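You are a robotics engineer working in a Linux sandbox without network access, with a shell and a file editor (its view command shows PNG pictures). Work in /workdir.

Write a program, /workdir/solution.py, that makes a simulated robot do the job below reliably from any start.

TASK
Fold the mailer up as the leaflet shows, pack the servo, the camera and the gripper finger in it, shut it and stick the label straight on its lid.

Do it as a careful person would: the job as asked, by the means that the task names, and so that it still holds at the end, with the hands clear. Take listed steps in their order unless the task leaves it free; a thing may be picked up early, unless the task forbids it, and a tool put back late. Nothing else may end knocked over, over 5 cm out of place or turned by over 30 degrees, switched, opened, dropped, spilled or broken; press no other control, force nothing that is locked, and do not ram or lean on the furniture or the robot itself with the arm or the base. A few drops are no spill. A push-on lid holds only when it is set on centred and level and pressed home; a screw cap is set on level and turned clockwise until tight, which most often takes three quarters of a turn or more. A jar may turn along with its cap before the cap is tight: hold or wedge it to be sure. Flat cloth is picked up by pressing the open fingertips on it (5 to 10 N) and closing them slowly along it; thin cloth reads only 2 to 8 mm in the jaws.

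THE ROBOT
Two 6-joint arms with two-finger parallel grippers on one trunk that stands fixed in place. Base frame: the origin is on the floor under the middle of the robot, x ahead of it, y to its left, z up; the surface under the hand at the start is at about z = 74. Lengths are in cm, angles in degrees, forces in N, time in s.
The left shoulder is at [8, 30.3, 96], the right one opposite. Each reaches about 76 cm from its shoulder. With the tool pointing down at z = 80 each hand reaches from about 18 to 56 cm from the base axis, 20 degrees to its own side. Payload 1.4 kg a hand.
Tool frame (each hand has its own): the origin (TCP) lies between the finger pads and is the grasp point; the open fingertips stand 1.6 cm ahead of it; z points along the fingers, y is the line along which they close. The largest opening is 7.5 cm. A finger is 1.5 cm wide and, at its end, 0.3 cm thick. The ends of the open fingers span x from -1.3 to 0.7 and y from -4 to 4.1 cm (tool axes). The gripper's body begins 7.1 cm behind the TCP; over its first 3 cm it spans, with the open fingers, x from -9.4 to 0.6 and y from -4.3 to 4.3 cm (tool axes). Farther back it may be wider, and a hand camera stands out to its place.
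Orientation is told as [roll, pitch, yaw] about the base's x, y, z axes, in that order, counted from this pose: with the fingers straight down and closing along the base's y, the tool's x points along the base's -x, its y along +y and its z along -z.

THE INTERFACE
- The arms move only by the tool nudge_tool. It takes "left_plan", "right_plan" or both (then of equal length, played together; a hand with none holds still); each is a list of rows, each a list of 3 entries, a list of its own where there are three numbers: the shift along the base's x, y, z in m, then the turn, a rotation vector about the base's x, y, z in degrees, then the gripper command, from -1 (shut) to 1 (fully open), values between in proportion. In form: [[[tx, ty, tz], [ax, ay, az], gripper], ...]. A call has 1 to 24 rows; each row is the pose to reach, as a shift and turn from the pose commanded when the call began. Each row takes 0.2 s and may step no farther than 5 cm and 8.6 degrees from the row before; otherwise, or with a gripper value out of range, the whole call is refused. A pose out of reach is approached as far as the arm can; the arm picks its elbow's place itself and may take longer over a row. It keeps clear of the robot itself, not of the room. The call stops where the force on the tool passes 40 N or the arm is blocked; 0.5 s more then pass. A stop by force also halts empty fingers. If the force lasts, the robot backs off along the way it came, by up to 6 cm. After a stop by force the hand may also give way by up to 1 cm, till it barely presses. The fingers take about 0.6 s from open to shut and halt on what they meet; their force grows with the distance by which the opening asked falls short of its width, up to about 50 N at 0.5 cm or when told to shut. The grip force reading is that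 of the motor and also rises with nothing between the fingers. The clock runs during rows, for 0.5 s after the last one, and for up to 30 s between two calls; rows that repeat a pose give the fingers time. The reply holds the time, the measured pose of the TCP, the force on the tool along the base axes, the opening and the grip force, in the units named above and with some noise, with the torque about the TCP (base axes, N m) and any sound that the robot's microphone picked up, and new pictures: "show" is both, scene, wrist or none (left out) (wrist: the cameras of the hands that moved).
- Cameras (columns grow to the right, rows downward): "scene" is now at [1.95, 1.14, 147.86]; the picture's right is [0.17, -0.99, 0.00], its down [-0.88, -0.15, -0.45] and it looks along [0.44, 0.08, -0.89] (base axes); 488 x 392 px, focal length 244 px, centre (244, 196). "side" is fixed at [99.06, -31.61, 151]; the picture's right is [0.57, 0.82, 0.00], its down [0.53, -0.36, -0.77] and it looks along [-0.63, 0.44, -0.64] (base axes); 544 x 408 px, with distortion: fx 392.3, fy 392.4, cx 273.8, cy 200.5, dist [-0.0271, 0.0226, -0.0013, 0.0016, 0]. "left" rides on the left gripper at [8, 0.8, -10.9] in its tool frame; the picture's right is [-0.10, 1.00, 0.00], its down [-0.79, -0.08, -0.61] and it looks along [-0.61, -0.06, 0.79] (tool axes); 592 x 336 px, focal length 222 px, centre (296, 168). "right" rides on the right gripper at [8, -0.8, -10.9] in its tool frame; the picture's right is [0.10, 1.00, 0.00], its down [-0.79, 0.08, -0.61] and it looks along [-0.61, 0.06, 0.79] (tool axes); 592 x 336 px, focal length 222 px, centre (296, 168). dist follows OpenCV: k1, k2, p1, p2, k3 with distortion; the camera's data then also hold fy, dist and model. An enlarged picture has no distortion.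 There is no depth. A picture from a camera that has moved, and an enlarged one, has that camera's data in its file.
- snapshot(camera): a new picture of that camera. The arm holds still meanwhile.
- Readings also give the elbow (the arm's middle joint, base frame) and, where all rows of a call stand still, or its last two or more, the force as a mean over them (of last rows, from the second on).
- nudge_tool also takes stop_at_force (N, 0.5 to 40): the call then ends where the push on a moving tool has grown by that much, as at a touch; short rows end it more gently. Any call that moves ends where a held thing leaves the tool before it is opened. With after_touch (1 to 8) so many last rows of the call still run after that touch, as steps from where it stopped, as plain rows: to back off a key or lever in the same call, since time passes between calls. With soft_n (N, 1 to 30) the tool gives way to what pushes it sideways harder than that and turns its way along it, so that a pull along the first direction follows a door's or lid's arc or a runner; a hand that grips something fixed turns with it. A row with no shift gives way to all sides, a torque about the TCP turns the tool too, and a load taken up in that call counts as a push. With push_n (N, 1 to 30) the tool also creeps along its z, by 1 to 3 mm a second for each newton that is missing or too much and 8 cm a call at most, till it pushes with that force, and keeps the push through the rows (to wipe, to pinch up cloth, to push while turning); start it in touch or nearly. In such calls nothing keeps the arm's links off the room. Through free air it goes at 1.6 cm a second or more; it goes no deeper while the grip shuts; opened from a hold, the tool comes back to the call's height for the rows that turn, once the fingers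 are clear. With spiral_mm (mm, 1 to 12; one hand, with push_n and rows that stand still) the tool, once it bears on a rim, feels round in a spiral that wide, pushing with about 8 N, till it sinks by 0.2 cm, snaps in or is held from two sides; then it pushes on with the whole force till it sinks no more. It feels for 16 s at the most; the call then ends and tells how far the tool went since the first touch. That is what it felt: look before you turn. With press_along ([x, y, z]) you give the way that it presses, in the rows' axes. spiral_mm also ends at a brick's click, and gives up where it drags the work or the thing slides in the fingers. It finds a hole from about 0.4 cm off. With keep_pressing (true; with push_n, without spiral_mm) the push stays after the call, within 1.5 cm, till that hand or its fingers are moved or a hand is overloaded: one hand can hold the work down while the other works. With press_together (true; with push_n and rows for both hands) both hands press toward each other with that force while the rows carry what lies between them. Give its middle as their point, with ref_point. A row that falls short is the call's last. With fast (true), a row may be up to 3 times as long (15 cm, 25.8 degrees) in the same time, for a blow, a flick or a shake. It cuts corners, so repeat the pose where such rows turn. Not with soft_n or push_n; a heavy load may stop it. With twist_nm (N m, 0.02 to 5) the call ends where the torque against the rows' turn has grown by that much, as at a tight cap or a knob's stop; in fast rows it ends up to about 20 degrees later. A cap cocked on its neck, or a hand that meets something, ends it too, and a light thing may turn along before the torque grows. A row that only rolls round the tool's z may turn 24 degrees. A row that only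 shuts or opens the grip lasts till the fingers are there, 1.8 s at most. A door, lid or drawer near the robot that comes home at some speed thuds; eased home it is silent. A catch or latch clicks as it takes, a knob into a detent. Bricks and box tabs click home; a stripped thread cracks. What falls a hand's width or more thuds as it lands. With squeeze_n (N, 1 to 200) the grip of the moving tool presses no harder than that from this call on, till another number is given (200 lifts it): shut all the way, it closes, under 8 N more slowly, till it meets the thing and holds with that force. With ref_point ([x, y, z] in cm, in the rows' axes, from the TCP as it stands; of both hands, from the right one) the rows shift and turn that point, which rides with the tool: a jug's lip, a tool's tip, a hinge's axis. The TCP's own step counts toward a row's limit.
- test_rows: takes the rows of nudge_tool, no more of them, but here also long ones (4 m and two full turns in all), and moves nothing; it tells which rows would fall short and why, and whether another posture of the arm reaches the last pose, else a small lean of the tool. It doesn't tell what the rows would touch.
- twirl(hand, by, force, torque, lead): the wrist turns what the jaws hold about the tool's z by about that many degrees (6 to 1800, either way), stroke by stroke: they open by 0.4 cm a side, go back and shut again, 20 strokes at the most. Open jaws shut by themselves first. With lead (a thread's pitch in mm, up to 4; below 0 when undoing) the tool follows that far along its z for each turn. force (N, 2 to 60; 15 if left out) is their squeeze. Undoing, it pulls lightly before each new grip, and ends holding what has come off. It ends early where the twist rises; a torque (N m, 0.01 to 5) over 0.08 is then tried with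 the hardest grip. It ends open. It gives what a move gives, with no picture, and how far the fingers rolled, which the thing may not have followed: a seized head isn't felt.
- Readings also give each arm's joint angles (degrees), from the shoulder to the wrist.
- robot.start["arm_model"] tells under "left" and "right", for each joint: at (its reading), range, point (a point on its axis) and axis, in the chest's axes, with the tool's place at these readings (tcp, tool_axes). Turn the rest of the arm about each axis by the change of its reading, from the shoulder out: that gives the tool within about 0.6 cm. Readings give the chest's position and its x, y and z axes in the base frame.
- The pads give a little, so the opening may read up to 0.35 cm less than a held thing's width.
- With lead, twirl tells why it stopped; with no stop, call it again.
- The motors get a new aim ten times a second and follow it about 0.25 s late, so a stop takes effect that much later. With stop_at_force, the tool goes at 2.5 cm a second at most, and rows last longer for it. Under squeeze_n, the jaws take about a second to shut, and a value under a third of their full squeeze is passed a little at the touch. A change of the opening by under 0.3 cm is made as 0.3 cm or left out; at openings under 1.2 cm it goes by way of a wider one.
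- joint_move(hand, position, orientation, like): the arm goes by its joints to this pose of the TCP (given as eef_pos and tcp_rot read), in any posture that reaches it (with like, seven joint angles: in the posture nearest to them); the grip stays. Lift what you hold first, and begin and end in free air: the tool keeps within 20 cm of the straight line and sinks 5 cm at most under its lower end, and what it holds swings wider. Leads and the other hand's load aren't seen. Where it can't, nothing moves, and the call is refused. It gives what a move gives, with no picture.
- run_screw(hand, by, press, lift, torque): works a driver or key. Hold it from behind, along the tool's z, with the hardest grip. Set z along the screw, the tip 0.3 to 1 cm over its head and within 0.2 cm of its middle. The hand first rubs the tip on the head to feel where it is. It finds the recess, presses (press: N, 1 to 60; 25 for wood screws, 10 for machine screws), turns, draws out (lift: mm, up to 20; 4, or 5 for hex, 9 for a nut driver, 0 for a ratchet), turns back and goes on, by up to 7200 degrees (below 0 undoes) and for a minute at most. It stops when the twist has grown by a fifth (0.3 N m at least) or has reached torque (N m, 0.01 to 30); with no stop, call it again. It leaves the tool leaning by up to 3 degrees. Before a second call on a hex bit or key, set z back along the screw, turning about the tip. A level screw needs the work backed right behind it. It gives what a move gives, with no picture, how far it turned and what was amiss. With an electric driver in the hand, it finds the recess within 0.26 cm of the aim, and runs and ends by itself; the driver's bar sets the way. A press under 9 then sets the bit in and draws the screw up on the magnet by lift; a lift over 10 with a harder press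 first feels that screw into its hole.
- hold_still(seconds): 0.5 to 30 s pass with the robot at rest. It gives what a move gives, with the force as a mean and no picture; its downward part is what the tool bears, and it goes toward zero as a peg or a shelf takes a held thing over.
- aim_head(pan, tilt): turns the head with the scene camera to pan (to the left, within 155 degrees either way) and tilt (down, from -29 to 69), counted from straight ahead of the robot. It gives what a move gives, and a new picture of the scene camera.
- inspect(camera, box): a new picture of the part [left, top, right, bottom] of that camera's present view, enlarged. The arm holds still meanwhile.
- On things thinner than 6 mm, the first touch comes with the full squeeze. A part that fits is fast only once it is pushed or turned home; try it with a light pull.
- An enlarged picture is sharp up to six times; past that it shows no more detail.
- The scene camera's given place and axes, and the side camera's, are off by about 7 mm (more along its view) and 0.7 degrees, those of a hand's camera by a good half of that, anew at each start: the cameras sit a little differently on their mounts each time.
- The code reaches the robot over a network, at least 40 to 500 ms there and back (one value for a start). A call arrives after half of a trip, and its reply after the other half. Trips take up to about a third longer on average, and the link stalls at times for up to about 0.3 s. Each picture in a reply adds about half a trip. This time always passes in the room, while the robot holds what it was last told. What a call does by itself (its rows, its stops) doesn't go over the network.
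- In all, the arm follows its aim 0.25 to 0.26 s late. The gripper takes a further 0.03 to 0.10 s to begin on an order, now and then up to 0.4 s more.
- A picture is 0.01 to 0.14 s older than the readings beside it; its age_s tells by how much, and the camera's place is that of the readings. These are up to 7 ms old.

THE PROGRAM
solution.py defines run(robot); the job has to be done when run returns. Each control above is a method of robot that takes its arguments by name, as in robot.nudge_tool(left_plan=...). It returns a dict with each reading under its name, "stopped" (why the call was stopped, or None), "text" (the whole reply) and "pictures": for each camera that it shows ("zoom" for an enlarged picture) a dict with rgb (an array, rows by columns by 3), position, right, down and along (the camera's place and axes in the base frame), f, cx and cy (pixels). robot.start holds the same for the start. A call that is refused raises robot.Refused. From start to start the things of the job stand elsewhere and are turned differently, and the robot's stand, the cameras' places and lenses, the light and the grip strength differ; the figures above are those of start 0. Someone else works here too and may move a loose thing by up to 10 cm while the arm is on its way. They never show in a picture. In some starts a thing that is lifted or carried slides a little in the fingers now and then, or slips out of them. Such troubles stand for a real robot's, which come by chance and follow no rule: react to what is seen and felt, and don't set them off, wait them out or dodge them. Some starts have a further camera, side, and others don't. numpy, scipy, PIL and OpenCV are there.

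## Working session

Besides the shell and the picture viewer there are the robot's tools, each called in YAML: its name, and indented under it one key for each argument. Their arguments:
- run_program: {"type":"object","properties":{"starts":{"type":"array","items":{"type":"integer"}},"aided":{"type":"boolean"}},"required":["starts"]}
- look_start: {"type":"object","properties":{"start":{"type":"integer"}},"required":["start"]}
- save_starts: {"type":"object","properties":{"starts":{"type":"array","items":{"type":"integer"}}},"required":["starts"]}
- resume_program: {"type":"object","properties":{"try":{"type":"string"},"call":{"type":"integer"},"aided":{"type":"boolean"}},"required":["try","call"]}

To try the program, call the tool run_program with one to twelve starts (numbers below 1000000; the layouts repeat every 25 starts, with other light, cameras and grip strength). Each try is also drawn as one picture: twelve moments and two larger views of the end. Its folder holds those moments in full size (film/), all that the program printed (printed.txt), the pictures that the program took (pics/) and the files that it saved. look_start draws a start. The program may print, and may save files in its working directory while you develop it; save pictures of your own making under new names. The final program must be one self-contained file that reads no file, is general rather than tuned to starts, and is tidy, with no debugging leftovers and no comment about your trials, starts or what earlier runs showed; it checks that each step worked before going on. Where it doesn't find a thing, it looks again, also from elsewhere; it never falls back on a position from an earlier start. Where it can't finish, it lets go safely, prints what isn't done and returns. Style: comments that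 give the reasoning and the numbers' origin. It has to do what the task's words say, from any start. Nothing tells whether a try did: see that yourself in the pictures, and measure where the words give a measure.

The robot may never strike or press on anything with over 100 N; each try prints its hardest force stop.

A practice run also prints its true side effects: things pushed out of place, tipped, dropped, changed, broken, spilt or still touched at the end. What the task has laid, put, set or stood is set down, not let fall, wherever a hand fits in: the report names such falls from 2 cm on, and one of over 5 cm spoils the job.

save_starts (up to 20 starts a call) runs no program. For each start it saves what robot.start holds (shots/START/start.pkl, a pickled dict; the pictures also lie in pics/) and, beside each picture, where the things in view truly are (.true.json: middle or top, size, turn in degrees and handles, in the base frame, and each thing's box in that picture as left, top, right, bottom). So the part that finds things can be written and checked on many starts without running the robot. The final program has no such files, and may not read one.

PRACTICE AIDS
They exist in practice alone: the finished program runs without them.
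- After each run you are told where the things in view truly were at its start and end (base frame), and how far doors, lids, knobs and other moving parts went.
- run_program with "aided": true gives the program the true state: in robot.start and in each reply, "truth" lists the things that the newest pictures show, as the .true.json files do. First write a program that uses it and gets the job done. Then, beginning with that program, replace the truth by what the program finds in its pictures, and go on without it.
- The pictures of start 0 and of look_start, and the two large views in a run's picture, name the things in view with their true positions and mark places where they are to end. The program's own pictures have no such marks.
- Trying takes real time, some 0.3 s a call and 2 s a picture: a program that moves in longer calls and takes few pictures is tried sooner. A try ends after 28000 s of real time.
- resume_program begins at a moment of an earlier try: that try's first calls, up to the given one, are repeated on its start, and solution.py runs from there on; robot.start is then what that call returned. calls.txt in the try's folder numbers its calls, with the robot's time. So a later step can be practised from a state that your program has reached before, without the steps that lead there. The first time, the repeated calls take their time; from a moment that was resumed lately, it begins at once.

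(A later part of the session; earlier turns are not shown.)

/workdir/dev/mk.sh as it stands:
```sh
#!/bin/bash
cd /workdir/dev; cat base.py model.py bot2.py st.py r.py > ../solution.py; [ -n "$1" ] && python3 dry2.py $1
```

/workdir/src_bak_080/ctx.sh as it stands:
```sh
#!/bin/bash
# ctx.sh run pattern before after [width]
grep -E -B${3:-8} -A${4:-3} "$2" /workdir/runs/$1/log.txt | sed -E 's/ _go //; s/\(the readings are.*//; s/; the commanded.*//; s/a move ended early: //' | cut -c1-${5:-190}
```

```bash
cd /workdir/src; wc -l p*.py; cat mk.sh; cat ctx.sh; cat p5*.py
```

```text
   132 p0.py
   251 p1.py
   458 p2.py
   238 p3.py
   254 p4.py
   408 p5.py
   318 p6.py
  2059 total
#!/bin/bash
# usage: mk.sh "dev_run arguments"  (no argument: the plain program)
cd /workdir/src; cat p0.py p1.py p2.py p3.py p4.py p5.py p6.py > ../solution.py
if [ $# -gt 0 ]; then cat harness.py >> ../solution.py; [ -f extra.py ] && cat extra.py >> ../solution.py; echo "def run(robot): dev_run(robot,$1)" >> ../solution.py; fi
python3 -c "import ast;ast.parse(open('/workdir/solution.py').read())"
#!/bin/bash
# ctx.sh run pattern before after [width]
grep -m${6:-99} -E -B${3:-8} -A${4:-3} "$2" /workdir/runs/$1/log.txt | sed -E 's/ _go //; s/\(the readings are.*//; s/; the commanded.*//; s/a move ended early: //' | cut -c1-${5:-190}


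# ---------------------------------------------------------------- folding

# A crease springs back to a little over half of the angle that it was bent by, and takes
# 2 to 4 N at a panel's edge. The pushes below are these forces along the panel's arc.
PALM = vec(0.6, 0, -7.1)    # where the gripper's body meets the root of the fingers


def each(part, value):
    return {f'{h} {part}': value for h in HANDS}


class Folder(Dragger):
    """Folds the blank into an open box."""

    def pinch(self, hand, goal, least=0.1):
        """Shuts the fingers and checks that there is card between them; card reads 0.2."""
        self.go(**{hand: goal}, hold=2)
        self.check_grip(hand, least)

    def check_grip(self, hand, least=0.1):
        if self.arms.gap(hand) < least:
            raise Failed(f'the {hand} hand has no card between its fingers')

    def check_bent(self, least, *names):
        for name in names:
            if self.folds[name] < least:
                raise Failed(f'the {name} stands at only {self.folds[name]:.0f} degrees')

    def check_follows(self, *hands, most=2.2):
        for hand in hands:
            if norm(self.arms.miss(hand)) > most:
                raise Failed(f'the {hand} hand is held up')

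    def against(self, hand, path, holder, **how):
        """The other hand holds the mailer, and leans against most of the push, or its soft arm would give way."""
        self.go(**{hand: path, OTHER[hand]: [holder.but(push=holder.push - 0.8 * a.push * [1, 1, 0]) for a in path]}, **how)

    def stretch(self, hand, u, v, easy):
        """By how much a hand must lean at a point farther than `easy` from its shoulder: a stretched arm follows badly."""
        return np.clip(2.2 * (norm(self.from_shoulder(hand, apply(self.M, [SIDE[hand] * u, v, 0]))) - easy), 0, 20)

    def holder(self, hand, u, v, z=CARD, push=0, out=30):
        """Shut fingertips on the flat card, at u to this hand's side."""
        return self.at([SIDE[hand] * u, v, z], lean(hand, out, self.stretch(hand, u, v, 42 + out / 6)), 0, [0, 0, -push])

    def side_of_finger(self, hand, u, v, z, push=(0, 0), gap=2, out=8):
        """The inner finger's tip at u to this hand's side, pushing (inward, upward)."""
        s = SIDE[hand]
        near = self.stretch(hand, 14, v, 42)
        R = lean(hand, out, near)
        return self.at([s * u, v, z + 0.6 * sin(near)], R, gap, [-s * push[0], 0, push[1]],
                       vec(0, s * np.sign(R[0, 1]) * gap / 2, 1.6))

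    def bend_inner_walls(self):
        """Squeezes the blank between its two ends, so that friction lifts them, and bends them to 40 degrees.

        No finger gets under flat card. While both ends are held the blank is set on its place.
        """
        def edge(h, u, z, push=(0, 0)):
            return self.side_of_finger(h, u, 0, z, push)

        def arc(angle):
            across = min(3.5, angle / 8)
            push = 11 * cos(angle) + across * sin(angle), -11 * sin(angle) + across * cos(angle)
            return 17 + 6.6 * cos(angle), 6.8 * sin(angle), push

        def lift(move):
            move([(25.4, 1.2)])
            move([(25.4, 0, (0, -2.5))], step=0.4)
            move([(23.9, 0, (2, -2.5)), (23.6, 0, (11, -2))], step=0.5, ramp=1.5)
            move(map(arc, range(3, 22, 3)), step=0.5)
            if move is squeeze:
                self.M = self.work
                move([arc(21)], step=1, swing=2)
            move(map(arc, (24, 27, 30, 34, 38, 42, 46, 50)), step=0.5)
            move([(22.3, 4.6, (2, 0)), (25.4, 4)], step=1)

        def alone(waypoints, **how):
            self.against(hand, [edge(hand, *w) for w in waypoints], self.holder(other, 4, 0, push=press), **how)

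        squeeze = partial(self.both, edge)
        loose = each('inner', (0, 60))
        self.approach(lambda: {h: [edge(h, 25.4, 12), edge(h, 25.4, 3)] for h in HANDS}, loose, step=4.5)
        if max(self.folds[name] for name in loose) < 8:
            lift(squeeze)
            self.folds.update(each('inner', 22))
            self.look(loose)
        # Squeezed in a row, one wall bends more than the other: so each is finished while the blank is held.
        for hand, other in OTHER.items():
            name = f'{hand} inner'
            press = 20 if self.folds[name] < 9 else 9
            self.go(**{hand: [edge(hand, 25.4, 10), edge(hand, 25.4, 10), edge(hand, 25.4, 1.5)],
                       other: [edge(other, 22, 11), self.holder(other, 4, 0, 9), self.holder(other, 4, 0, 1.5)]}, step=4.5)
            self.go(**{other: [self.holder(other, 4, 0, push=2), self.holder(other, 4, 0, push=press)]}, step=0.6, ramp=3)
            if self.folds[name] < 9:
                lift(alone)
            alone([(25.4, 0.4), (23.6, 0.5, (1.5, 0)), (22.6, 2.4, (2.5, 0.5)), (20.6, 3.8, (3, 0.5)),
                   (18.6, 4.4, (3, 0)), (17.4, 4.5, (3, 0))], step=1, hold=1)
            alone([(20.5, 4.4, (1.5, 0)), (23, 4), (25, 5)], step=1.5)
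            self.folds[name] = 40
            self.go(**{hand: edge(hand, 25, 10), other: [self.holder(other, 4, 0), self.holder(other, 4, 0, 10)]}, ramp=5)
        self.look(loose)
        self.check_bent(26, *loose)

    def raise_front_wall(self):
        """The left hand presses the floor down; the right one lifts the front wall and bends it far over."""
        def holder(z=CARD, push=0):
            return self.holder('left', 2.5 + 0.25 * far, 3, z, push)

        def edge(v, z, push=(0, 0), gap=2):
            R = lean('right', 0, 7, 90)
            return self.at([2.2, v, z], R, gap, [0, *push], vec(0, -np.sign(R[1, 1]) * gap / 2, 1.6))

        def arc(angle):
            return edge(-6.15 - 6.65 * cos(angle), 6.8 * sin(angle),
                        (np.interp(angle, [0, 15, 25], [14, 14, 11]), np.interp(angle, [0, 10, 20], [-1, 0.5, 1])))

        def behind(angle, push):
            normal = vec(0, sin(angle), cos(angle))
            point = vec(np.interp(angle, [60, 110], [2.2, 4.5]), -6.15 - 5.6 * cos(angle), 0.14 + 5.6 * sin(angle))
            R = lean('right', np.interp(angle, [60, 110], [0, 25]), np.interp(angle, [60, 150], [7, 3]), 90)
            return self.at(point - 0.45 * normal, R, 0, push * normal)

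        def against(path, **how):
            self.against('right', path, holder(push=20), **how)

        loose, far = {'front': (0, 90)}, max(0, self.M[0, 3] - 40)
        self.approach(lambda: dict(left=[holder(10)], right=[edge(-13, 12)]), loose)
        if self.folds['front'] < 60:
            self.go(left=holder(1.5), right=[edge(-14.2, 8), edge(-14.2, 1.2)])
            self.go(left=[holder(push=2), holder(push=20)], right=edge(-14.2, 0, (0, -2.5)), step=0.5, ramp=3)
            if self.folds['front'] < 15:
                against([edge(-13, 0, (2, -2.5)), edge(-12.8, 0, (14, -2))], step=0.5, ramp=1.5)
                against([arc(a) for a in range(3, 25, 3)], step=0.5)
                against([edge(-12.8, 2.2, (1, 0)), edge(-14.2, 2)], step=1, ramp=3)
            # The wall now stands a centimetre off the table, and the fingers take it lower down.
            against([edge(-13.8, 2, gap=0), edge(-13.7, 0, (0, -1), 0)], step=1)
            against([edge(-13, 0, (3, -1), 0), edge(-12.7, 0.9, (5, 0.5), 0), edge(-11.7, 2.5, (4.5, 1.5), 0),
                     edge(-10.4, 3.8, (4, 1.5), 0)], step=0.7)
            against([behind(a, np.interp(a, [65, 135, 150], [3.3, 4.5, 9])) for a in (65, 90, 115, 135, 148)],
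                    step=1.2, hold=2)
            against([behind(a, f) for a, f in ((135, 3), (110, 1.5), (85, 0), (65, 0))], step=2)
            self.folds['front'] = 78
        self.go(right=self.at([9, -10, 12], lean('right', 20, 5, 90), 0), left=[holder(), holder(10)], ramp=5)
        self.look(loose)
        self.check_bent(60, 'front')
        self.folds['front'] = 78

    def clamp(self, hand, gap, push=(0, 0, 0)):
        """Astride the front wall, which leans outward by 11 degrees."""
        point = vec(SIDE[hand] * 6, -6.15 - 5.3 * sin(11), 0.14 + 5.3 * cos(11))
        return self.at(point, lean(hand, 22, 11, 90), gap, push, TCP)

    def take_front_wall(self, hand, meanwhile=dict):
        """Grips the front wall, and by it moves the mailer to where the hands reach all of it."""
        self.approach(lambda: {hand: self.clamp(hand, 4.5).but(back=7), **meanwhile()})
        self.go(**{hand: self.clamp(hand, 4.5)})
        self.pinch(hand, self.clamp(hand, 0))
        self.M = self.fold_place
        self.go(**{hand: self.clamp(hand, 0)}, **meanwhile(), step=1.2, swing=2, hold=1)
        self.go(**{hand: self.clamp(hand, 0, -13 * Z)}, ramp=3, trim=0.6)

    def leave_front_wall(self, hand):
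        self.go(**{hand: self.clamp(hand, 0)}, ramp=4)
        self.go(**{hand: self.clamp(hand, 2.5)}, hold=1)
        self.go(**{hand: self.clamp(hand, 2.5).but(back=7)})

    def centre_blank(self, loose=None):
        """Looks at the half-folded mailer, and brings it back if it has been moved."""
        self.look(loose)
        if max(np.divide(apart(self.M, self.fold_place), (2.5, 6))) > 1:
            self.park()
            hand = 'left' if self.M[1, 3] > 0 else 'right'
            self.take_front_wall(hand)
            self.leave_front_wall(hand)
            self.look(loose)

    def fold_front_ear(self, hand):
        """The other hand holds the front wall while this one swings its ear round against it."""
        other, s = OTHER[hand], SIDE[hand]

        def behind(angle, push=0, off=0.9):
            wall = self.M @ about(vec(0, -6.15, 0.14), U, 11)
            along, normal = vec(s * cos(angle), sin(angle), 0), vec(-s * sin(angle), cos(angle), 0)
            R = lean(hand, np.interp(angle, [0, 90, 170], [32, 30, 20]), np.interp(angle, [0, 90, 160], [0, -5, -10]),
                     np.interp(angle, [60, 140], [90, 0]))
            return aim(wall, vec(s * 9.49, -6.15, 3.6) + 4 * along - off * normal, R, 0, push * normal)

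        def against(path, **how):
            self.against(hand, path, self.clamp(other, 0, -13 * Z), **how)

        self.take_front_wall(other, lambda: {hand: behind(-3, off=2.2).but(back=10)})
        self.look()
        against([behind(-3, off=2.2).but(back=7), behind(-3, off=2.2)])
        against([behind(a, np.interp(a, [-3, 12, 170], [0, 2, 2.5])) for a in range(0, 169, 12)], step=1.5, hold=2)
        self.check_follows(hand)
        against([behind(a, f) for a, f in ((165, 2), (150, 1.5), (135, 1), (120, 0.6), (105, 0), (90, 0))], step=2)
        self.folds[f'{hand} front ear'] = 92
        self.go(**{hand: [behind(90, off=1.4), behind(90, off=1.4).but(back=9)], other: self.clamp(other, 0)}, ramp=4)
        self.leave_front_wall(other)

    def fold_back_ear(self, hand):
        """Lifts a back ear by friction, then gets under it and lays it over on the back wall."""
        other, name = OTHER[hand], f'{hand} back ear'

        def holder(z=CARD, push=0):
            return self.holder(other, 2.5, 5, z, push, out=18)

        def edge(u, z, push=(0, 0), gap=2, out=8):
            return self.side_of_finger(hand, u, 9, z, push, gap, out)

        def arc(angle):
            along, across = np.interp(angle, [0, 18, 36, 48], [10, 10, 5, 3]), np.interp(angle, [0, 6, 20], [-1, 0.2, 1.5])
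            push = along * cos(angle) + across * sin(angle), across * cos(angle) - along * sin(angle) * (angle > 9)
            return 9.49 + 5.5 * cos(angle), 5.8 * sin(angle), push

        def behind(angle, push):
            return (9.49 + 4.3 * cos(angle) + 0.5 * sin(angle), 0.14 + 4.3 * sin(angle) - 0.5 * cos(angle),
                    (push * sin(angle), push * cos(angle)), 0, np.interp(angle, [45, 110], [8, 20]))

        def against(waypoints, **how):
            self.against(hand, [edge(*w) for w in waypoints], holder(push=press), **how)

        loose, press = {name: (0, 110)}, 18
        self.centre_blank()
        self.both(lambda h: self.at([SIDE[h] * 16, -2, 14], lean(h, 12, 0, 20), 2), [()], step=4.5, swing=8)
        self.approach(lambda: {hand: edge(17.5, 11), other: self.holder(other, 9, 5, 12, out=18)}, loose)
        if self.folds[name] < 70:
            self.go(**{hand: [edge(16.8, 8), edge(16.8, 1.2)], other: [holder(10), holder(1.5)]})
            self.go(**{hand: edge(16.8, 0, (0, -2.5)), other: [holder(push=2), holder(push=press)]}, step=0.5, ramp=3)
            if self.folds[name] < 14:
                against([(15.3, 0, (2, -2.5)), (15, 0, (10, -2))], step=0.5, ramp=1.5)
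                against(map(arc, (3, 6, 9, 12, 15, 18, 22, 26, 31, 36, 42, 48)), step=0.5)
                against([(14.3, 4, (0.5, 0)), (17, 3.3)], step=1, ramp=3)
            press = 9
            against([(16.7, 3, (0, 0), 0), (16.5, 0.2, (0, 0), 0)], step=1.5, ramp=3)
            against([(15, 0.3, (1.5, 0), 0), (14.4, 1.3, (2, 0.3), 0), (13.3, 2.4, (1.8, 0.5), 0),
                     (11.8, 3.6, (1.8, 0.4), 0)], step=0.7)
            against([behind(a, 2 + (a - 90) / 160) for a in (90, 110, 130, 150, 162, 172)], step=1, hold=2)
            against([behind(a, f) for a, f in ((160, 2), (140, 1.3), (120, 0.7), (100, 0), (80, 0))], step=2)
            self.folds[name] = 90
            self.go(**{hand: [edge(13, 11, gap=0), edge(20, 12, gap=0)],
                       other: [holder(), holder(10), self.holder(other, 12, 3, 12, out=18)]}, ramp=5)
            self.look(loose)
        self.check_bent(70, name)

    def back_ear(self, hand, wall, attitude, gap, push=0):
        """Astride a back ear, with the back wall at the angle `wall`; at attitude 90 along the wall's normal."""
        frame = self.M @ about(vec(0, 6.15, 0.14), U, wall)
        return aim(frame, [SIDE[hand] * 9.45, 10.3, 3.95], lean(hand, 0, attitude - 90), gap, tip=TCP).but(push=-push * Z)

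    def raise_back_wall(self):
        """Raises the back wall by its ears, the right hand halfway and the left one fully; the left holds on."""
        def take(hand, wall, attitude):
            self.go(**{hand: self.back_ear(hand, wall, attitude, 3.5)})
            self.pinch(hand, self.back_ear(hand, wall, attitude, 0))

        def hover(hand, wall, attitude):
            return self.back_ear(hand, wall, attitude + 8, 3.5).but(back=5)

        def aside(hand):
            return self.at([SIDE[hand] * 19, -3, 14], lean(hand, 15, 15), 3.5)

        self.both(aside, [()], step=4)
        self.centre_blank({'back': (0, 70)})
        self.both(aside, [()], step=4)
        if self.folds['back'] < 25:
            start, half = self.folds['back'], 42
            attitude = 90 + min(14, self.stretch('right', 9.45, 9.5, 45))
            self.approach(lambda: dict(right=hover('right', start, attitude)))
            take('right', start, attitude)
            self.go(right=[self.back_ear('right', *a, 0, 4) for a in np.linspace((start, attitude), (half, 89), 6)[1:]], step=1.5)
            self.folds['back'] = half
            self.go(left=hover('left', half, 49))
            take('left', half, 49)
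            self.go(right=self.back_ear('right', half, 89, 3), left=self.back_ear('left', half, 49, 0, 4), hold=1)
            self.go(right=[self.back_ear('right', half, 70, 3.5).but(back=6), aside('right')])
        else:
            half = self.folds['back']
            self.go(left=hover('left', half, 49))
            take('left', half, 49)
        self.go(left=[self.back_ear('left', a, 49, 0, 5) for a in np.linspace(half, 92, 6)[1:]], step=1.5)
        self.go(left=self.back_ear('left', 92, 49, 0, 12), ramp=3)
        self.folds['back'] = 90
        self.check_grip('left')

    def raise_side_wall(self, hand):
        """Pulls an outer wall up by its inner wall; let go, it rests at about 40 degrees."""
        s = SIDE[hand]

        def inner(wall, slope, gap, push=0, beyond=0):
            radius = 3.9 + beyond
            R = lean(hand, 90 - slope)
            R = turn(R[:, 1] * np.sign(R[0, 1]), 30) @ R
            point = s * (9.83 + 7.4 * cos(wall) + radius * cos(slope)), -1.5, 0.15 + 7.4 * sin(wall) + radius * sin(slope)
            return self.at(point, R, gap, [-s * push * sin(wall), 0, push * cos(wall)])

        # The lower finger comes down 2 cm beyond the inner wall's edge, and then goes under it.
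        outward = s * self.M[:3, 0]
        self.approach(lambda: {hand: inner(0, 65, 5, beyond=7).but(2.5 * outward)}, {f'{hand} wall': (0, 50)})
        if self.folds[f'{hand} wall'] < 22:
            self.go(**{hand: [inner(0, 60, 5).but(3 * outward), inner(0, 58, 5, beyond=-0.8)]}, step=2)
            self.pinch(hand, inner(0, 62, 0, beyond=-0.5))
            self.go(**{hand: [inner(w, a, 0, 2.5, -0.5) for w, a in ((20, 70), (45, 82), (62, 92), (76, 100))]},
                    step=1.5)
            self.go(**{hand: inner(79, 106, 0, 3.5, -0.5)}, hold=2, trim=1)
            self.check_grip(hand)
            self.go(**{hand: inner(48, 85, 0)}, step=1.5)
            self.go(**{hand: inner(48, 85, 3)})
            self.folds.update({f'{hand} wall': 38, f'{hand} inner': 39})
        self.go(**{hand: inner(48, 85, 3, beyond=5)})

    def roll_inner_wall(self, hand):
        """One finger pushes the outer wall up while the other rolls the inner wall over the ears."""
        s = SIDE[hand]

        def tips(inside, outside, push=(0, 0), v=2.8, near=45):
            span, middle = np.subtract(outside, inside), np.add(outside, inside) / 2
            R = lean(hand, -heading(span))
            R = turn(R[:, 1] * np.sign(R[0, 1]), near) @ R
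            return self.at([s * middle[0], v, middle[1]], R, min(7.5, norm(span)), [-s * push[0], 0, push[1]])

        def rolled(angle, outside, push):
            return tips((9.5 + 4.3 * cos(angle) + 0.2 * sin(angle), 6.9 + 4.3 * sin(angle) - 0.2 * cos(angle)),
                        outside, push)

        self.go(**{hand: [tips((19.5, 16), (22, 15.5), v=1, near=35), tips((19.5, 8), (22, 7.3))]})
        self.go(**{hand: [tips((15.8, 7.8), (20.5, 5), (0.5, 0)), tips((12.7, 8.4), (17.6, 4.6), (1, 0.5)),
                          tips((10.8, 9.3), (15.9, 5.7), (1.5, 0.7))]}, step=1.5)
        self.folds.update({f'{hand} wall': 80, f'{hand} inner': 60})
        self.go(**{hand: tips((9, 9.4), (14.2, 5.7), (2, -0.5))}, step=1.5)
        self.go(**{hand: tips((6.8, 9.2), (11.6, 5.4), (2.5, -1))}, step=1.5)
        for waypoint in ((160, (10.4, 4.6), (3, -2)), (180, (10, 4.2), (3, -3)), (200, (10, 3.8), (3, -3)),
                         (220, (10, 3.3), (3, -3)), (240, (10, 3), (2.5, -4)), (255, (10, 2.8), (2, -4))):
            self.go(**{hand: rolled(*waypoint)}, step=1, hold=1)
            self.check_follows(hand)
        self.folds.update({f'{hand} wall': 90, f'{hand} rim': 90, f'{hand} inner': 90})

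    def seat_inner_wall(self, hand):
        """The palm presses the wall's top down, with the fingers shut on it, till the tabs click home."""
        s = SIDE[hand]

        def palm(z, gap, push, near=54):
            return self.at([s * 9.5, -3.2, z], lean(hand, 0, near), gap, [-s, 0, -push], PALM)

        self.arms.heard = ''
        self.go(**{hand: palm(7.3, 1.7, 10, 52)}, step=0.5, hold=1)
        # The squeeze levers the ears down, but its friction holds the card up; so squeeze and press take turns.
        # At the click the wall's top is still some degrees high, so one more round follows.
        for _ in range(10):
            clicked = 'click' in self.arms.heard
            with suppress(Stopped):
                self.go(**{hand: [palm(7.3, 0, 21, near) for near in (54, 49, 59, 54)]}, swing=3, ramp=3,
                        options=dict(squeeze_n=13))
            with suppress(Stopped):
                self.go(**{hand: [palm(7.2, 1.25, 22), palm(7.2, 1.25, 29)]}, ramp=3, hold=3)
            if clicked:
                break
        self.go(**{hand: palm(7.5, 2.5, 0)}, ramp=5, options=dict(squeeze_n=200))
        if 'click' not in self.arms.heard:
            raise Failed(f'the {hand} wall\'s tabs did not click home')
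        self.folds.update({'front': 90, f'{hand} front ear': 90, f'{hand} back ear': 90})

    def side_wall(self, hand, gap, push=0, z=4.5, v=-1):
        return self.at([SIDE[hand] * 9.5, v, z], lean(hand, 0, 25), gap, [0, 0, -push], TCP)

    def change_holder(self):
        """The right hand takes over holding the box, by the wall that it has just locked."""
        self.go(right=self.side_wall('right', 2.5))
        self.pinch('right', self.side_wall('right', 0), 0.6)
        self.go(right=self.side_wall('right', 0, 10), left=self.back_ear('left', 92, 49, 0), ramp=4)
        self.go(left=self.back_ear('left', 92, 49, 2.5), hold=1)
        self.go(left=[self.arms.aim['left'].but(shift=6.5 * Z), self.at([-20, -3, 14], lean('left', 15, 25), 3.5)])

    def hold_right_wall(self):
        if not self.arms.aim['right'].push.any():
            self.approach(lambda: dict(right=self.side_wall('right', 3.5, z=11, v=-4)))
            self.go(right=self.side_wall('right', 3.5))
            self.pinch('right', self.side_wall('right', 0), 0.6)
            self.go(right=self.side_wall('right', 0, 10), ramp=4)

    def box_place(self):
        """The lid is shut best a little farther from the robot than the walls are folded."""
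        return flat(44, np.clip(self.M[1, 3], -1, 2), -90)

    def slide_box(self):
        """Both hands, astride the side walls, slide the box to its place."""
        self.go(left=self.side_wall('left', 2.5), right=self.side_wall('right', 0), ramp=4)
        self.pinch('left', self.side_wall('left', 0), 0.6)
        self.check_grip('right', 0.6)
        self.M = self.box_place()
        self.both(self.side_wall, [(0,)], step=1.2, swing=2)
        self.both(self.side_wall, [(0,)], trim=0.8, hold=1)
        self.both(self.side_wall, [(3,)], hold=1)
        self.both(self.side_wall, [(3, 0, 12, -4.5)])

    def centre_box(self):
        """Looks at the open box, and slides it back if it has been moved."""
        self.park()
        self.look()
        if max(np.divide(apart(self.M, self.box_place()), (3, 6))) > 1:
            self.approach(lambda: {h: self.side_wall(h, 3.5, z=12, v=-4.5) for h in HANDS}, step=4.5, swing=8)
            self.both(self.side_wall, [(3.5,)])
            self.slide_box()
            self.park()
            self.look()
```

```bash
cd /workdir/src; cat p0.py p1.py
```

```text
"""Folds a mailer, packs three spares in it, shuts it and labels its lid.

Lengths are in cm, angles in degrees and forces in N. Most poses are given in the mailer's
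frame: u to its right, v to its back (toward the lid), z up from the table.
"""
import copy
import itertools
from contextlib import suppress
from functools import partial

import cv2
import numpy as np
from scipy.ndimage import map_coordinates
from scipy.optimize import least_squares
from scipy.spatial.distance import cdist
from scipy.spatial.transform import Rotation

HANDS = ('left', 'right')
SIDE = {'left': -1, 'right': 1}
OTHER = {'left': 'right', 'right': 'left'}
U, V, Z = np.eye(3)
TABLE = 74.0


class Failed(Exception):
    """A step did not work."""


class Stopped(Failed):
    """The robot ended a move early: it was blocked or overloaded."""


class Dropped(Failed):
    """What a hand carried has left its fingers."""


# ---------------------------------------------------------------- geometry

def vec(*values):
    return np.array(values, float)


def norm(v):
    return float(np.linalg.norm(v))


def unit(v):
    return np.asarray(v, float) / norm(v)


def sin(angle):
    return np.sin(np.radians(angle))


def cos(angle):
    return np.cos(np.radians(angle))


def heading(v):
    return float(np.degrees(np.arctan2(v[1], v[0])))


def wrap(angle, period=360):
    return (angle + period / 2) % period - period / 2


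def from_rotvec(v):
    return cv2.Rodrigues(np.radians(np.asarray(v, float)))[0]


def rotvec(R):
    return np.degrees(Rotation.from_matrix(R).as_rotvec())


def turn(axis, angle):
    return from_rotvec(unit(axis) * angle)


def pose(p, R=np.eye(3)):
    T = np.eye(4)
    T[:3, :3], T[:3, 3] = R, p
    return T


def flat(x, y, yaw, z=TABLE):
    return pose([x, y, z], turn(Z, yaw))


def place(T):
    """x, y and yaw of a frame that lies flat."""
    return vec(T[0, 3], T[1, 3], heading(T[:, 0]))


def inv(T):
    return pose(-T[:3, :3].T @ T[:3, 3], T[:3, :3].T)


def apply(T, p):
    return np.asarray(p, float) @ T[:3, :3].T + T[:3, 3]


def about(point, axis, angle):
    R = turn(axis, angle)
    return pose(point - R @ point, R)


def apart(A, B):
    """The distance and the angle between two poses."""
    return norm(A[:3, 3] - B[:3, 3]), norm(rotvec(A[:3, :3] @ B[:3, :3].T))


def between(A, B, share):
    return pose(A[:3, 3] + share * (B[:3, 3] - A[:3, 3]),
                from_rotvec(share * rotvec(B[:3, :3] @ A[:3, :3].T)) @ A[:3, :3])


def tool(z, x):
    """The tool's axes, given the way that the fingers point and the camera's side."""
    z = unit(z)
    x = unit(x - z * (x @ z))
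    return np.c_[x, np.cross(z, x), z]


def lean(hand, out=0, near=0, roll=0):
    """Fingers down, the wrist leaning outward by `out` and toward the robot by `near`.

    At roll 0 the hand's camera is on the robot's side and the jaws close along u;
    at roll 90 the camera is on the outer side and they close along v.
    """
    s = SIDE[hand]
    return turn(U, near) @ turn(V, s * out) @ turn(Z, s * roll) @ tool(-Z, -V)


# ---------------------------------------------------------------- arms

TIP = vec(0, 0, 1.6)    # between the fingertips, in the tool's frame
TCP = vec(0, 0, 0)
# The joints are springs with friction: their stiffness (N m/rad) and how far they trail
# a command (degrees), from how the readings follow the commands.
STIFFNESS = vec(80, 80, 80, 10, 10, 10)
TRAIL = vec(0.21, 0.65, 0.42, 0.3, 0.38, 0.36)
JOINTS = [0, 1, 3, 4, 5, 6]    # the third reading belongs to no joint
# Each joint keeps this far from its ends, and the elbow from being stretched straight.
RESERVE = np.array([(4, -4), (4, -4), (20, -4), (4, -4), (4, -4), (4, -4)])
MOST_LAG = 7.6    # the robot takes an arm for blocked when a large joint lags by 10 degrees


class Chain:
    """One arm's kinematics, from robot.start['arm_model']."""

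    def __init__(self, model, chest):
        self.at = np.array(model['at'])[JOINTS]
        self.range = np.array(model['range'])[JOINTS]
        self.point = np.array(model['point'])[JOINTS] + chest
        self.axis = np.array([unit(model['axis'][i]) for i in JOINTS])
        u, _, vt = np.linalg.svd(np.array(model['tool_axes']).T)
        self.tool = pose(np.array(model['tcp']) + chest, u @ vt)

    def bent(self, offset, base):
        """The same arm with `offset` added to its joints' readings and its foot moved by `base`."""
        chain = copy.copy(self)
        chain.at, chain.tool = self.at - offset, base @ self.tool
        chain.point, chain.axis = apply(base, self.point), self.axis @ base[:3, :3].T
        return chain

    def links(self, q):
        """The tool's pose, and a point on each joint's axis with its direction."""
        T = np.eye(4)
        points, axes = np.empty((6, 3)), np.empty((6, 3))
        for i in range(6):
            points[i], axes[i] = apply(T, self.point[i]), T[:3, :3] @ self.axis[i]
            R = from_rotvec(self.axis[i] * (q[i] - self.at[i]))
            T = T @ pose(self.point[i] - R @ self.point[i], R)
        return T @ self.tool, points, axes

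    def forward(self, q):
        return self.links(q)[0]

    def solve(self, T, q, rounds=40, tip=TCP, lever=15):
        """Damped least squares from q on, with a turn counted as the shift that it gives at `lever`.

        Also tells whether T is reached, to 1 mm.
        """
        low, high = (self.range + RESERVE).T
        q = np.clip(q, low, high)
        for _ in range(rounds):
            now, points, axes = self.links(q)
            swing = cv2.Rodrigues(T[:3, :3] @ now[:3, :3].T)[0].ravel()
            error = np.r_[apply(T, tip) - apply(now, tip), lever * swing]
            J = np.c_[np.cross(axes, apply(now, tip) - points), lever * axes].T
            for _ in range(3):
                step = np.degrees(np.linalg.solve(J.T @ J + 0.5 * np.eye(6), J.T @ error))
                stuck = (q <= low) & (step < 0) | (q >= high) & (step > 0)
                if not stuck.any():
                    break
                J[:, stuck] = 0
            q = np.clip(q + step * 25 / max(25, np.abs(step).max()), low, high)
            if np.abs(step).max() < 0.02:
                break
        return q, norm(error) < 0.1

    def nearest(self, T, q, tip):
        """Joint angles for T; at the end of its reach the tool leans about `tip` as little as it must."""
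        q, reached = self.solve(T, q, tip=tip)
        if not reached:
            q = self.solve(T, q, tip=tip, lever=1.5)[0]
            off, angle = apart(self.forward(q) @ pose(tip), T @ pose(tip))
            if off > 0.3 or angle > 22:
                raise Failed('a pose is out of reach')
        return q


class Aim:
    """Where a tool is truly to be, its opening, and the push that it is to give at `tip`."""

    def __init__(self, T, gap, push=(0, 0, 0), tip=TIP):
        self.T, self.gap, self.push, self.tip = T, gap, np.array(push, float), tip

    def but(self, shift=(0, 0, 0), back=0, gap=None, push=None):
        """The same aim, shifted in the base frame or drawn back along the fingers."""
        return Aim(pose(shift - back * self.T[:3, 2]) @ self.T, self.gap if gap is None else gap,
                   self.push if push is None else push, self.tip)


def aim(frame, point, R, gap, push=(0, 0, 0), tip=TIP):
    """The aim that puts the tool's point `tip` at `point`, all given in `frame`."""
    return Aim(frame @ pose(np.array(point, float) - R @ tip, R), gap, frame[:3, :3] @ push, tip)


class Arms:
    """Turns true poses and pushes into rows for nudge_tool."""

    def __init__(self, robot):
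        self.robot, self.reply = robot, robot.start
        chest = np.array(robot.start['chest position'])
        self.model = {h: Chain(robot.start['arm_model'][h], chest) for h in HANDS}
        self.chain = dict(self.model)                   # the arms as they truly are
        self.trail = {h: np.zeros(6) for h in HANDS}    # -1 to 1: the way each joint last went
        self.bias = {h: np.zeros(3) for h in HANDS}
        self.sent = {h: self.read(h) for h in HANDS}    # the poses last commanded
        self.aim = {h: Aim(self.true(h), self.gap(h)) for h in HANDS}
        self.heard = ''

    def call(self, name, **arguments):
        reply = getattr(self.robot, name)(**arguments)
        if 'left_eef_pos' in reply:
            self.reply = reply
        self.heard += ''.join(t for t in reply['text'].split('\n') if t.startswith('heard'))
        return reply

    def gap(self, hand):
        return self.reply[hand + '_finger_gap']

    def force(self, hand):
        return np.array(self.reply[hand + '_ft_force'])

    def angles(self, hand):
        return np.array(self.reply[hand + '_joint angles'])[JOINTS]

    def read(self, hand):
        R = Rotation.from_euler('xyz', self.reply[hand + '_tcp_rot'], degrees=True).as_matrix()
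        return pose(self.reply[hand + '_eef_pos'], R @ np.diag([-1, 1, -1]))

    def correction(self, hand):
        """Takes a pose that rides on the hand from where it is read to where it truly is."""
        q = self.angles(hand)
        return self.chain[hand].forward(q) @ inv(self.model[hand].forward(q))

    def true(self, hand):
        return self.correction(hand) @ self.read(hand)

    def miss(self, hand):
        """By how much the working point of the tool is off its aim."""
        wanted = self.aim[hand]
        return apply(self.true(hand), wanted.tip) - apply(wanted.T, wanted.tip)

    def restart(self, *hands):
        """A stop leaves the command up to 1.5 cm from where the hand is read; joint_move sets it there."""
        for hand in hands:
            self.sent[hand] = self.read(hand)
            with suppress(self.robot.Refused):
                self.call('joint_move', hand=hand, position=list(self.reply[hand + '_eef_pos']),
                          orientation=list(self.reply[hand + '_tcp_rot']), like=list(self.reply[hand + '_joint angles']))
            self.aim[hand] = Aim(self.true(hand), self.aim[hand].gap)

    def command(self, hand, wanted, q0, trail):
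        """The pose to ask for: ahead of the aim by what the push and the friction take."""
        chain = self.chain[hand]
        q = chain.nearest(pose(self.bias[hand]) @ wanted.T, q0, wanted.tip)
        now, points, axes = chain.links(q)
        torque = np.cross(axes, apply(now, wanted.tip) - points) @ wanted.push / 100
        lag = np.degrees(torque / STIFFNESS)
        lag *= MOST_LAG / max(MOST_LAG, *np.abs(lag[:3]))
        trail = np.clip(trail + (q - q0) / 0.25, -1, 1)
        return self.model[hand].forward(np.clip(q + lag + TRAIL * trail, *(chain.range + RESERVE / 2).T)), q, trail

    def plan(self, paths, step, swing, ramp):
        """Rows (command, aim, trail) by hand; the hands pass their waypoints together."""
        last, trail = dict(self.aim), dict(self.trail)
        q = {h: self.chain[h].solve(last[h].T, self.angles(h), tip=last[h].tip, lever=1.5)[0] for h in paths}
        rows = {h: [] for h in paths}
        for i in range(max(map(len, paths.values()))):
            goals = {h: path[min(i, len(path) - 1)] for h, path in paths.items()}
            count = 1
            for h, goal in goals.items():
                way = max(np.divide(apart(goal.T, last[h].T), (step, swing)))
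                load = norm(goal.push - last[h].push) / ramp
                count = max(count, int(np.ceil(max(load, way + load * (0.3 if way > 1 else 1)) - 1e-6)))
            for h, goal in goals.items():
                for share in np.arange(1, count + 1) / count:
                    mid = Aim(between(last[h].T, goal.T, share), goal.gap,
                              last[h].push + share * (goal.push - last[h].push), goal.tip)
                    asked, q[h], trail[h] = self.command(h, mid, q[h], trail[h])
                    rows[h].append((asked, mid, trail[h]))
                last[h] = goal
        return rows

    def shorten(self, rows):
        """Halves the rows that pass nudge_tool's limits of 5 cm and 8.6 degrees."""
        i = 0
        while i < len(next(iter(rows.values()))):
            before = {h: r[i - 1][0] if i else self.sent[h] for h, r in rows.items()}
            if any(max(np.divide(apart(r[i][0], before[h]), (4.8, 8.4))) > 1 for h, r in rows.items()):
                for h, r in rows.items():
                    r.insert(i, (between(before[h], r[i][0], 0.5),) + r[i][1:])
            else:
                i += 1

    def row(self, hand, asked, gap):
        sent = self.sent[hand]
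        return [((asked[:3, 3] - sent[:3, 3]) / 100).tolist(),
                rotvec(asked[:3, :3] @ sent[:3, :3].T).tolist(), float(np.clip(gap / 3.75 - 1, -1, 1))]

    def go(self, step=3.0, swing=7.0, ramp=2.0, hold=0, trim=0, carrying=False, options=None, **paths):
        """Moves the hands through their aims.

        step, swing and ramp bound the shift, the turn and the change of push from row to row;
        `hold` more rows stand still at the end; `trim` is the share of the present miss
        that is made up for on top of the last call's share.
        """
        paths = {h: p if isinstance(p, list) else [p] for h, p in paths.items()}
        for h in paths:
            self.bias[h] = np.clip(self.bias[h] - trim * self.miss(h), -1.5, 1.5) if trim else np.zeros(3)
        rows = self.plan(paths, step, swing, ramp)
        rows = {h: r + [r[-1]] * hold for h, r in rows.items()}
        for _ in range(40):
            self.shorten(rows)
            plans = {h + '_plan': [self.row(h, asked, mid.gap) for asked, mid, _ in r[:24]]
                     for h, r in rows.items()}
            reply = self.call('nudge_tool', **plans, **(options or {}))
            stop = reply['stopped'] or ('out of reach' if 'out of reach' in reply['text'] else '')
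            if 'held thing left' in stop and not carrying:
                # Card that slides from between the fingers ends a call too: go on from that row.
                rows = {h: r[int(stop.split('row ')[1].split()[0]) - 1:] for h, r in rows.items()}
                count = len(next(iter(rows.values())))
                for h in HANDS:
                    rows.setdefault(h, [(self.sent[h], self.aim[h], self.trail[h])] * count)
                self.restart(*HANDS)
                continue
            if stop:
                self.restart(*(rows if 'out of reach' in stop else HANDS))
                raise (Dropped if 'held thing left' in stop else Stopped)(f'a move ended early: {stop}')
            for h, r in rows.items():
                self.sent[h], self.aim[h], self.trail[h] = r[:24][-1]
            for h in rows:
                # So far from its command a hand bears 12 N or more, unless the robot has backed it off.
                if apart(self.sent[h], self.read(h))[0] > 7 and norm(self.force(h)) < 6:
                    self.restart(h)
                    raise Stopped(f'the {h} hand was overloaded')
            rows = {h: r[24:] for h, r in rows.items()}
            if not any(rows.values()):
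                return reply
        raise Failed('a move was stopped again and again')

    def by_joints(self, hand, goal, like=None):
        """Waypoints that turn all joints evenly, which passes the wrist's straight pose well."""
        chain = self.chain[hand]
        q0 = chain.solve(self.aim[hand].T, self.angles(hand))[0]
        q1 = chain.nearest(goal.T, q0 if like is None else like, goal.tip)
        count = int(np.abs(q1 - q0).max() / 6) + 1
        return [Aim(chain.forward(q0 + (q1 - q0) * i / count), goal.gap, tip=goal.tip)
                for i in range(1, count)] + [goal]
```

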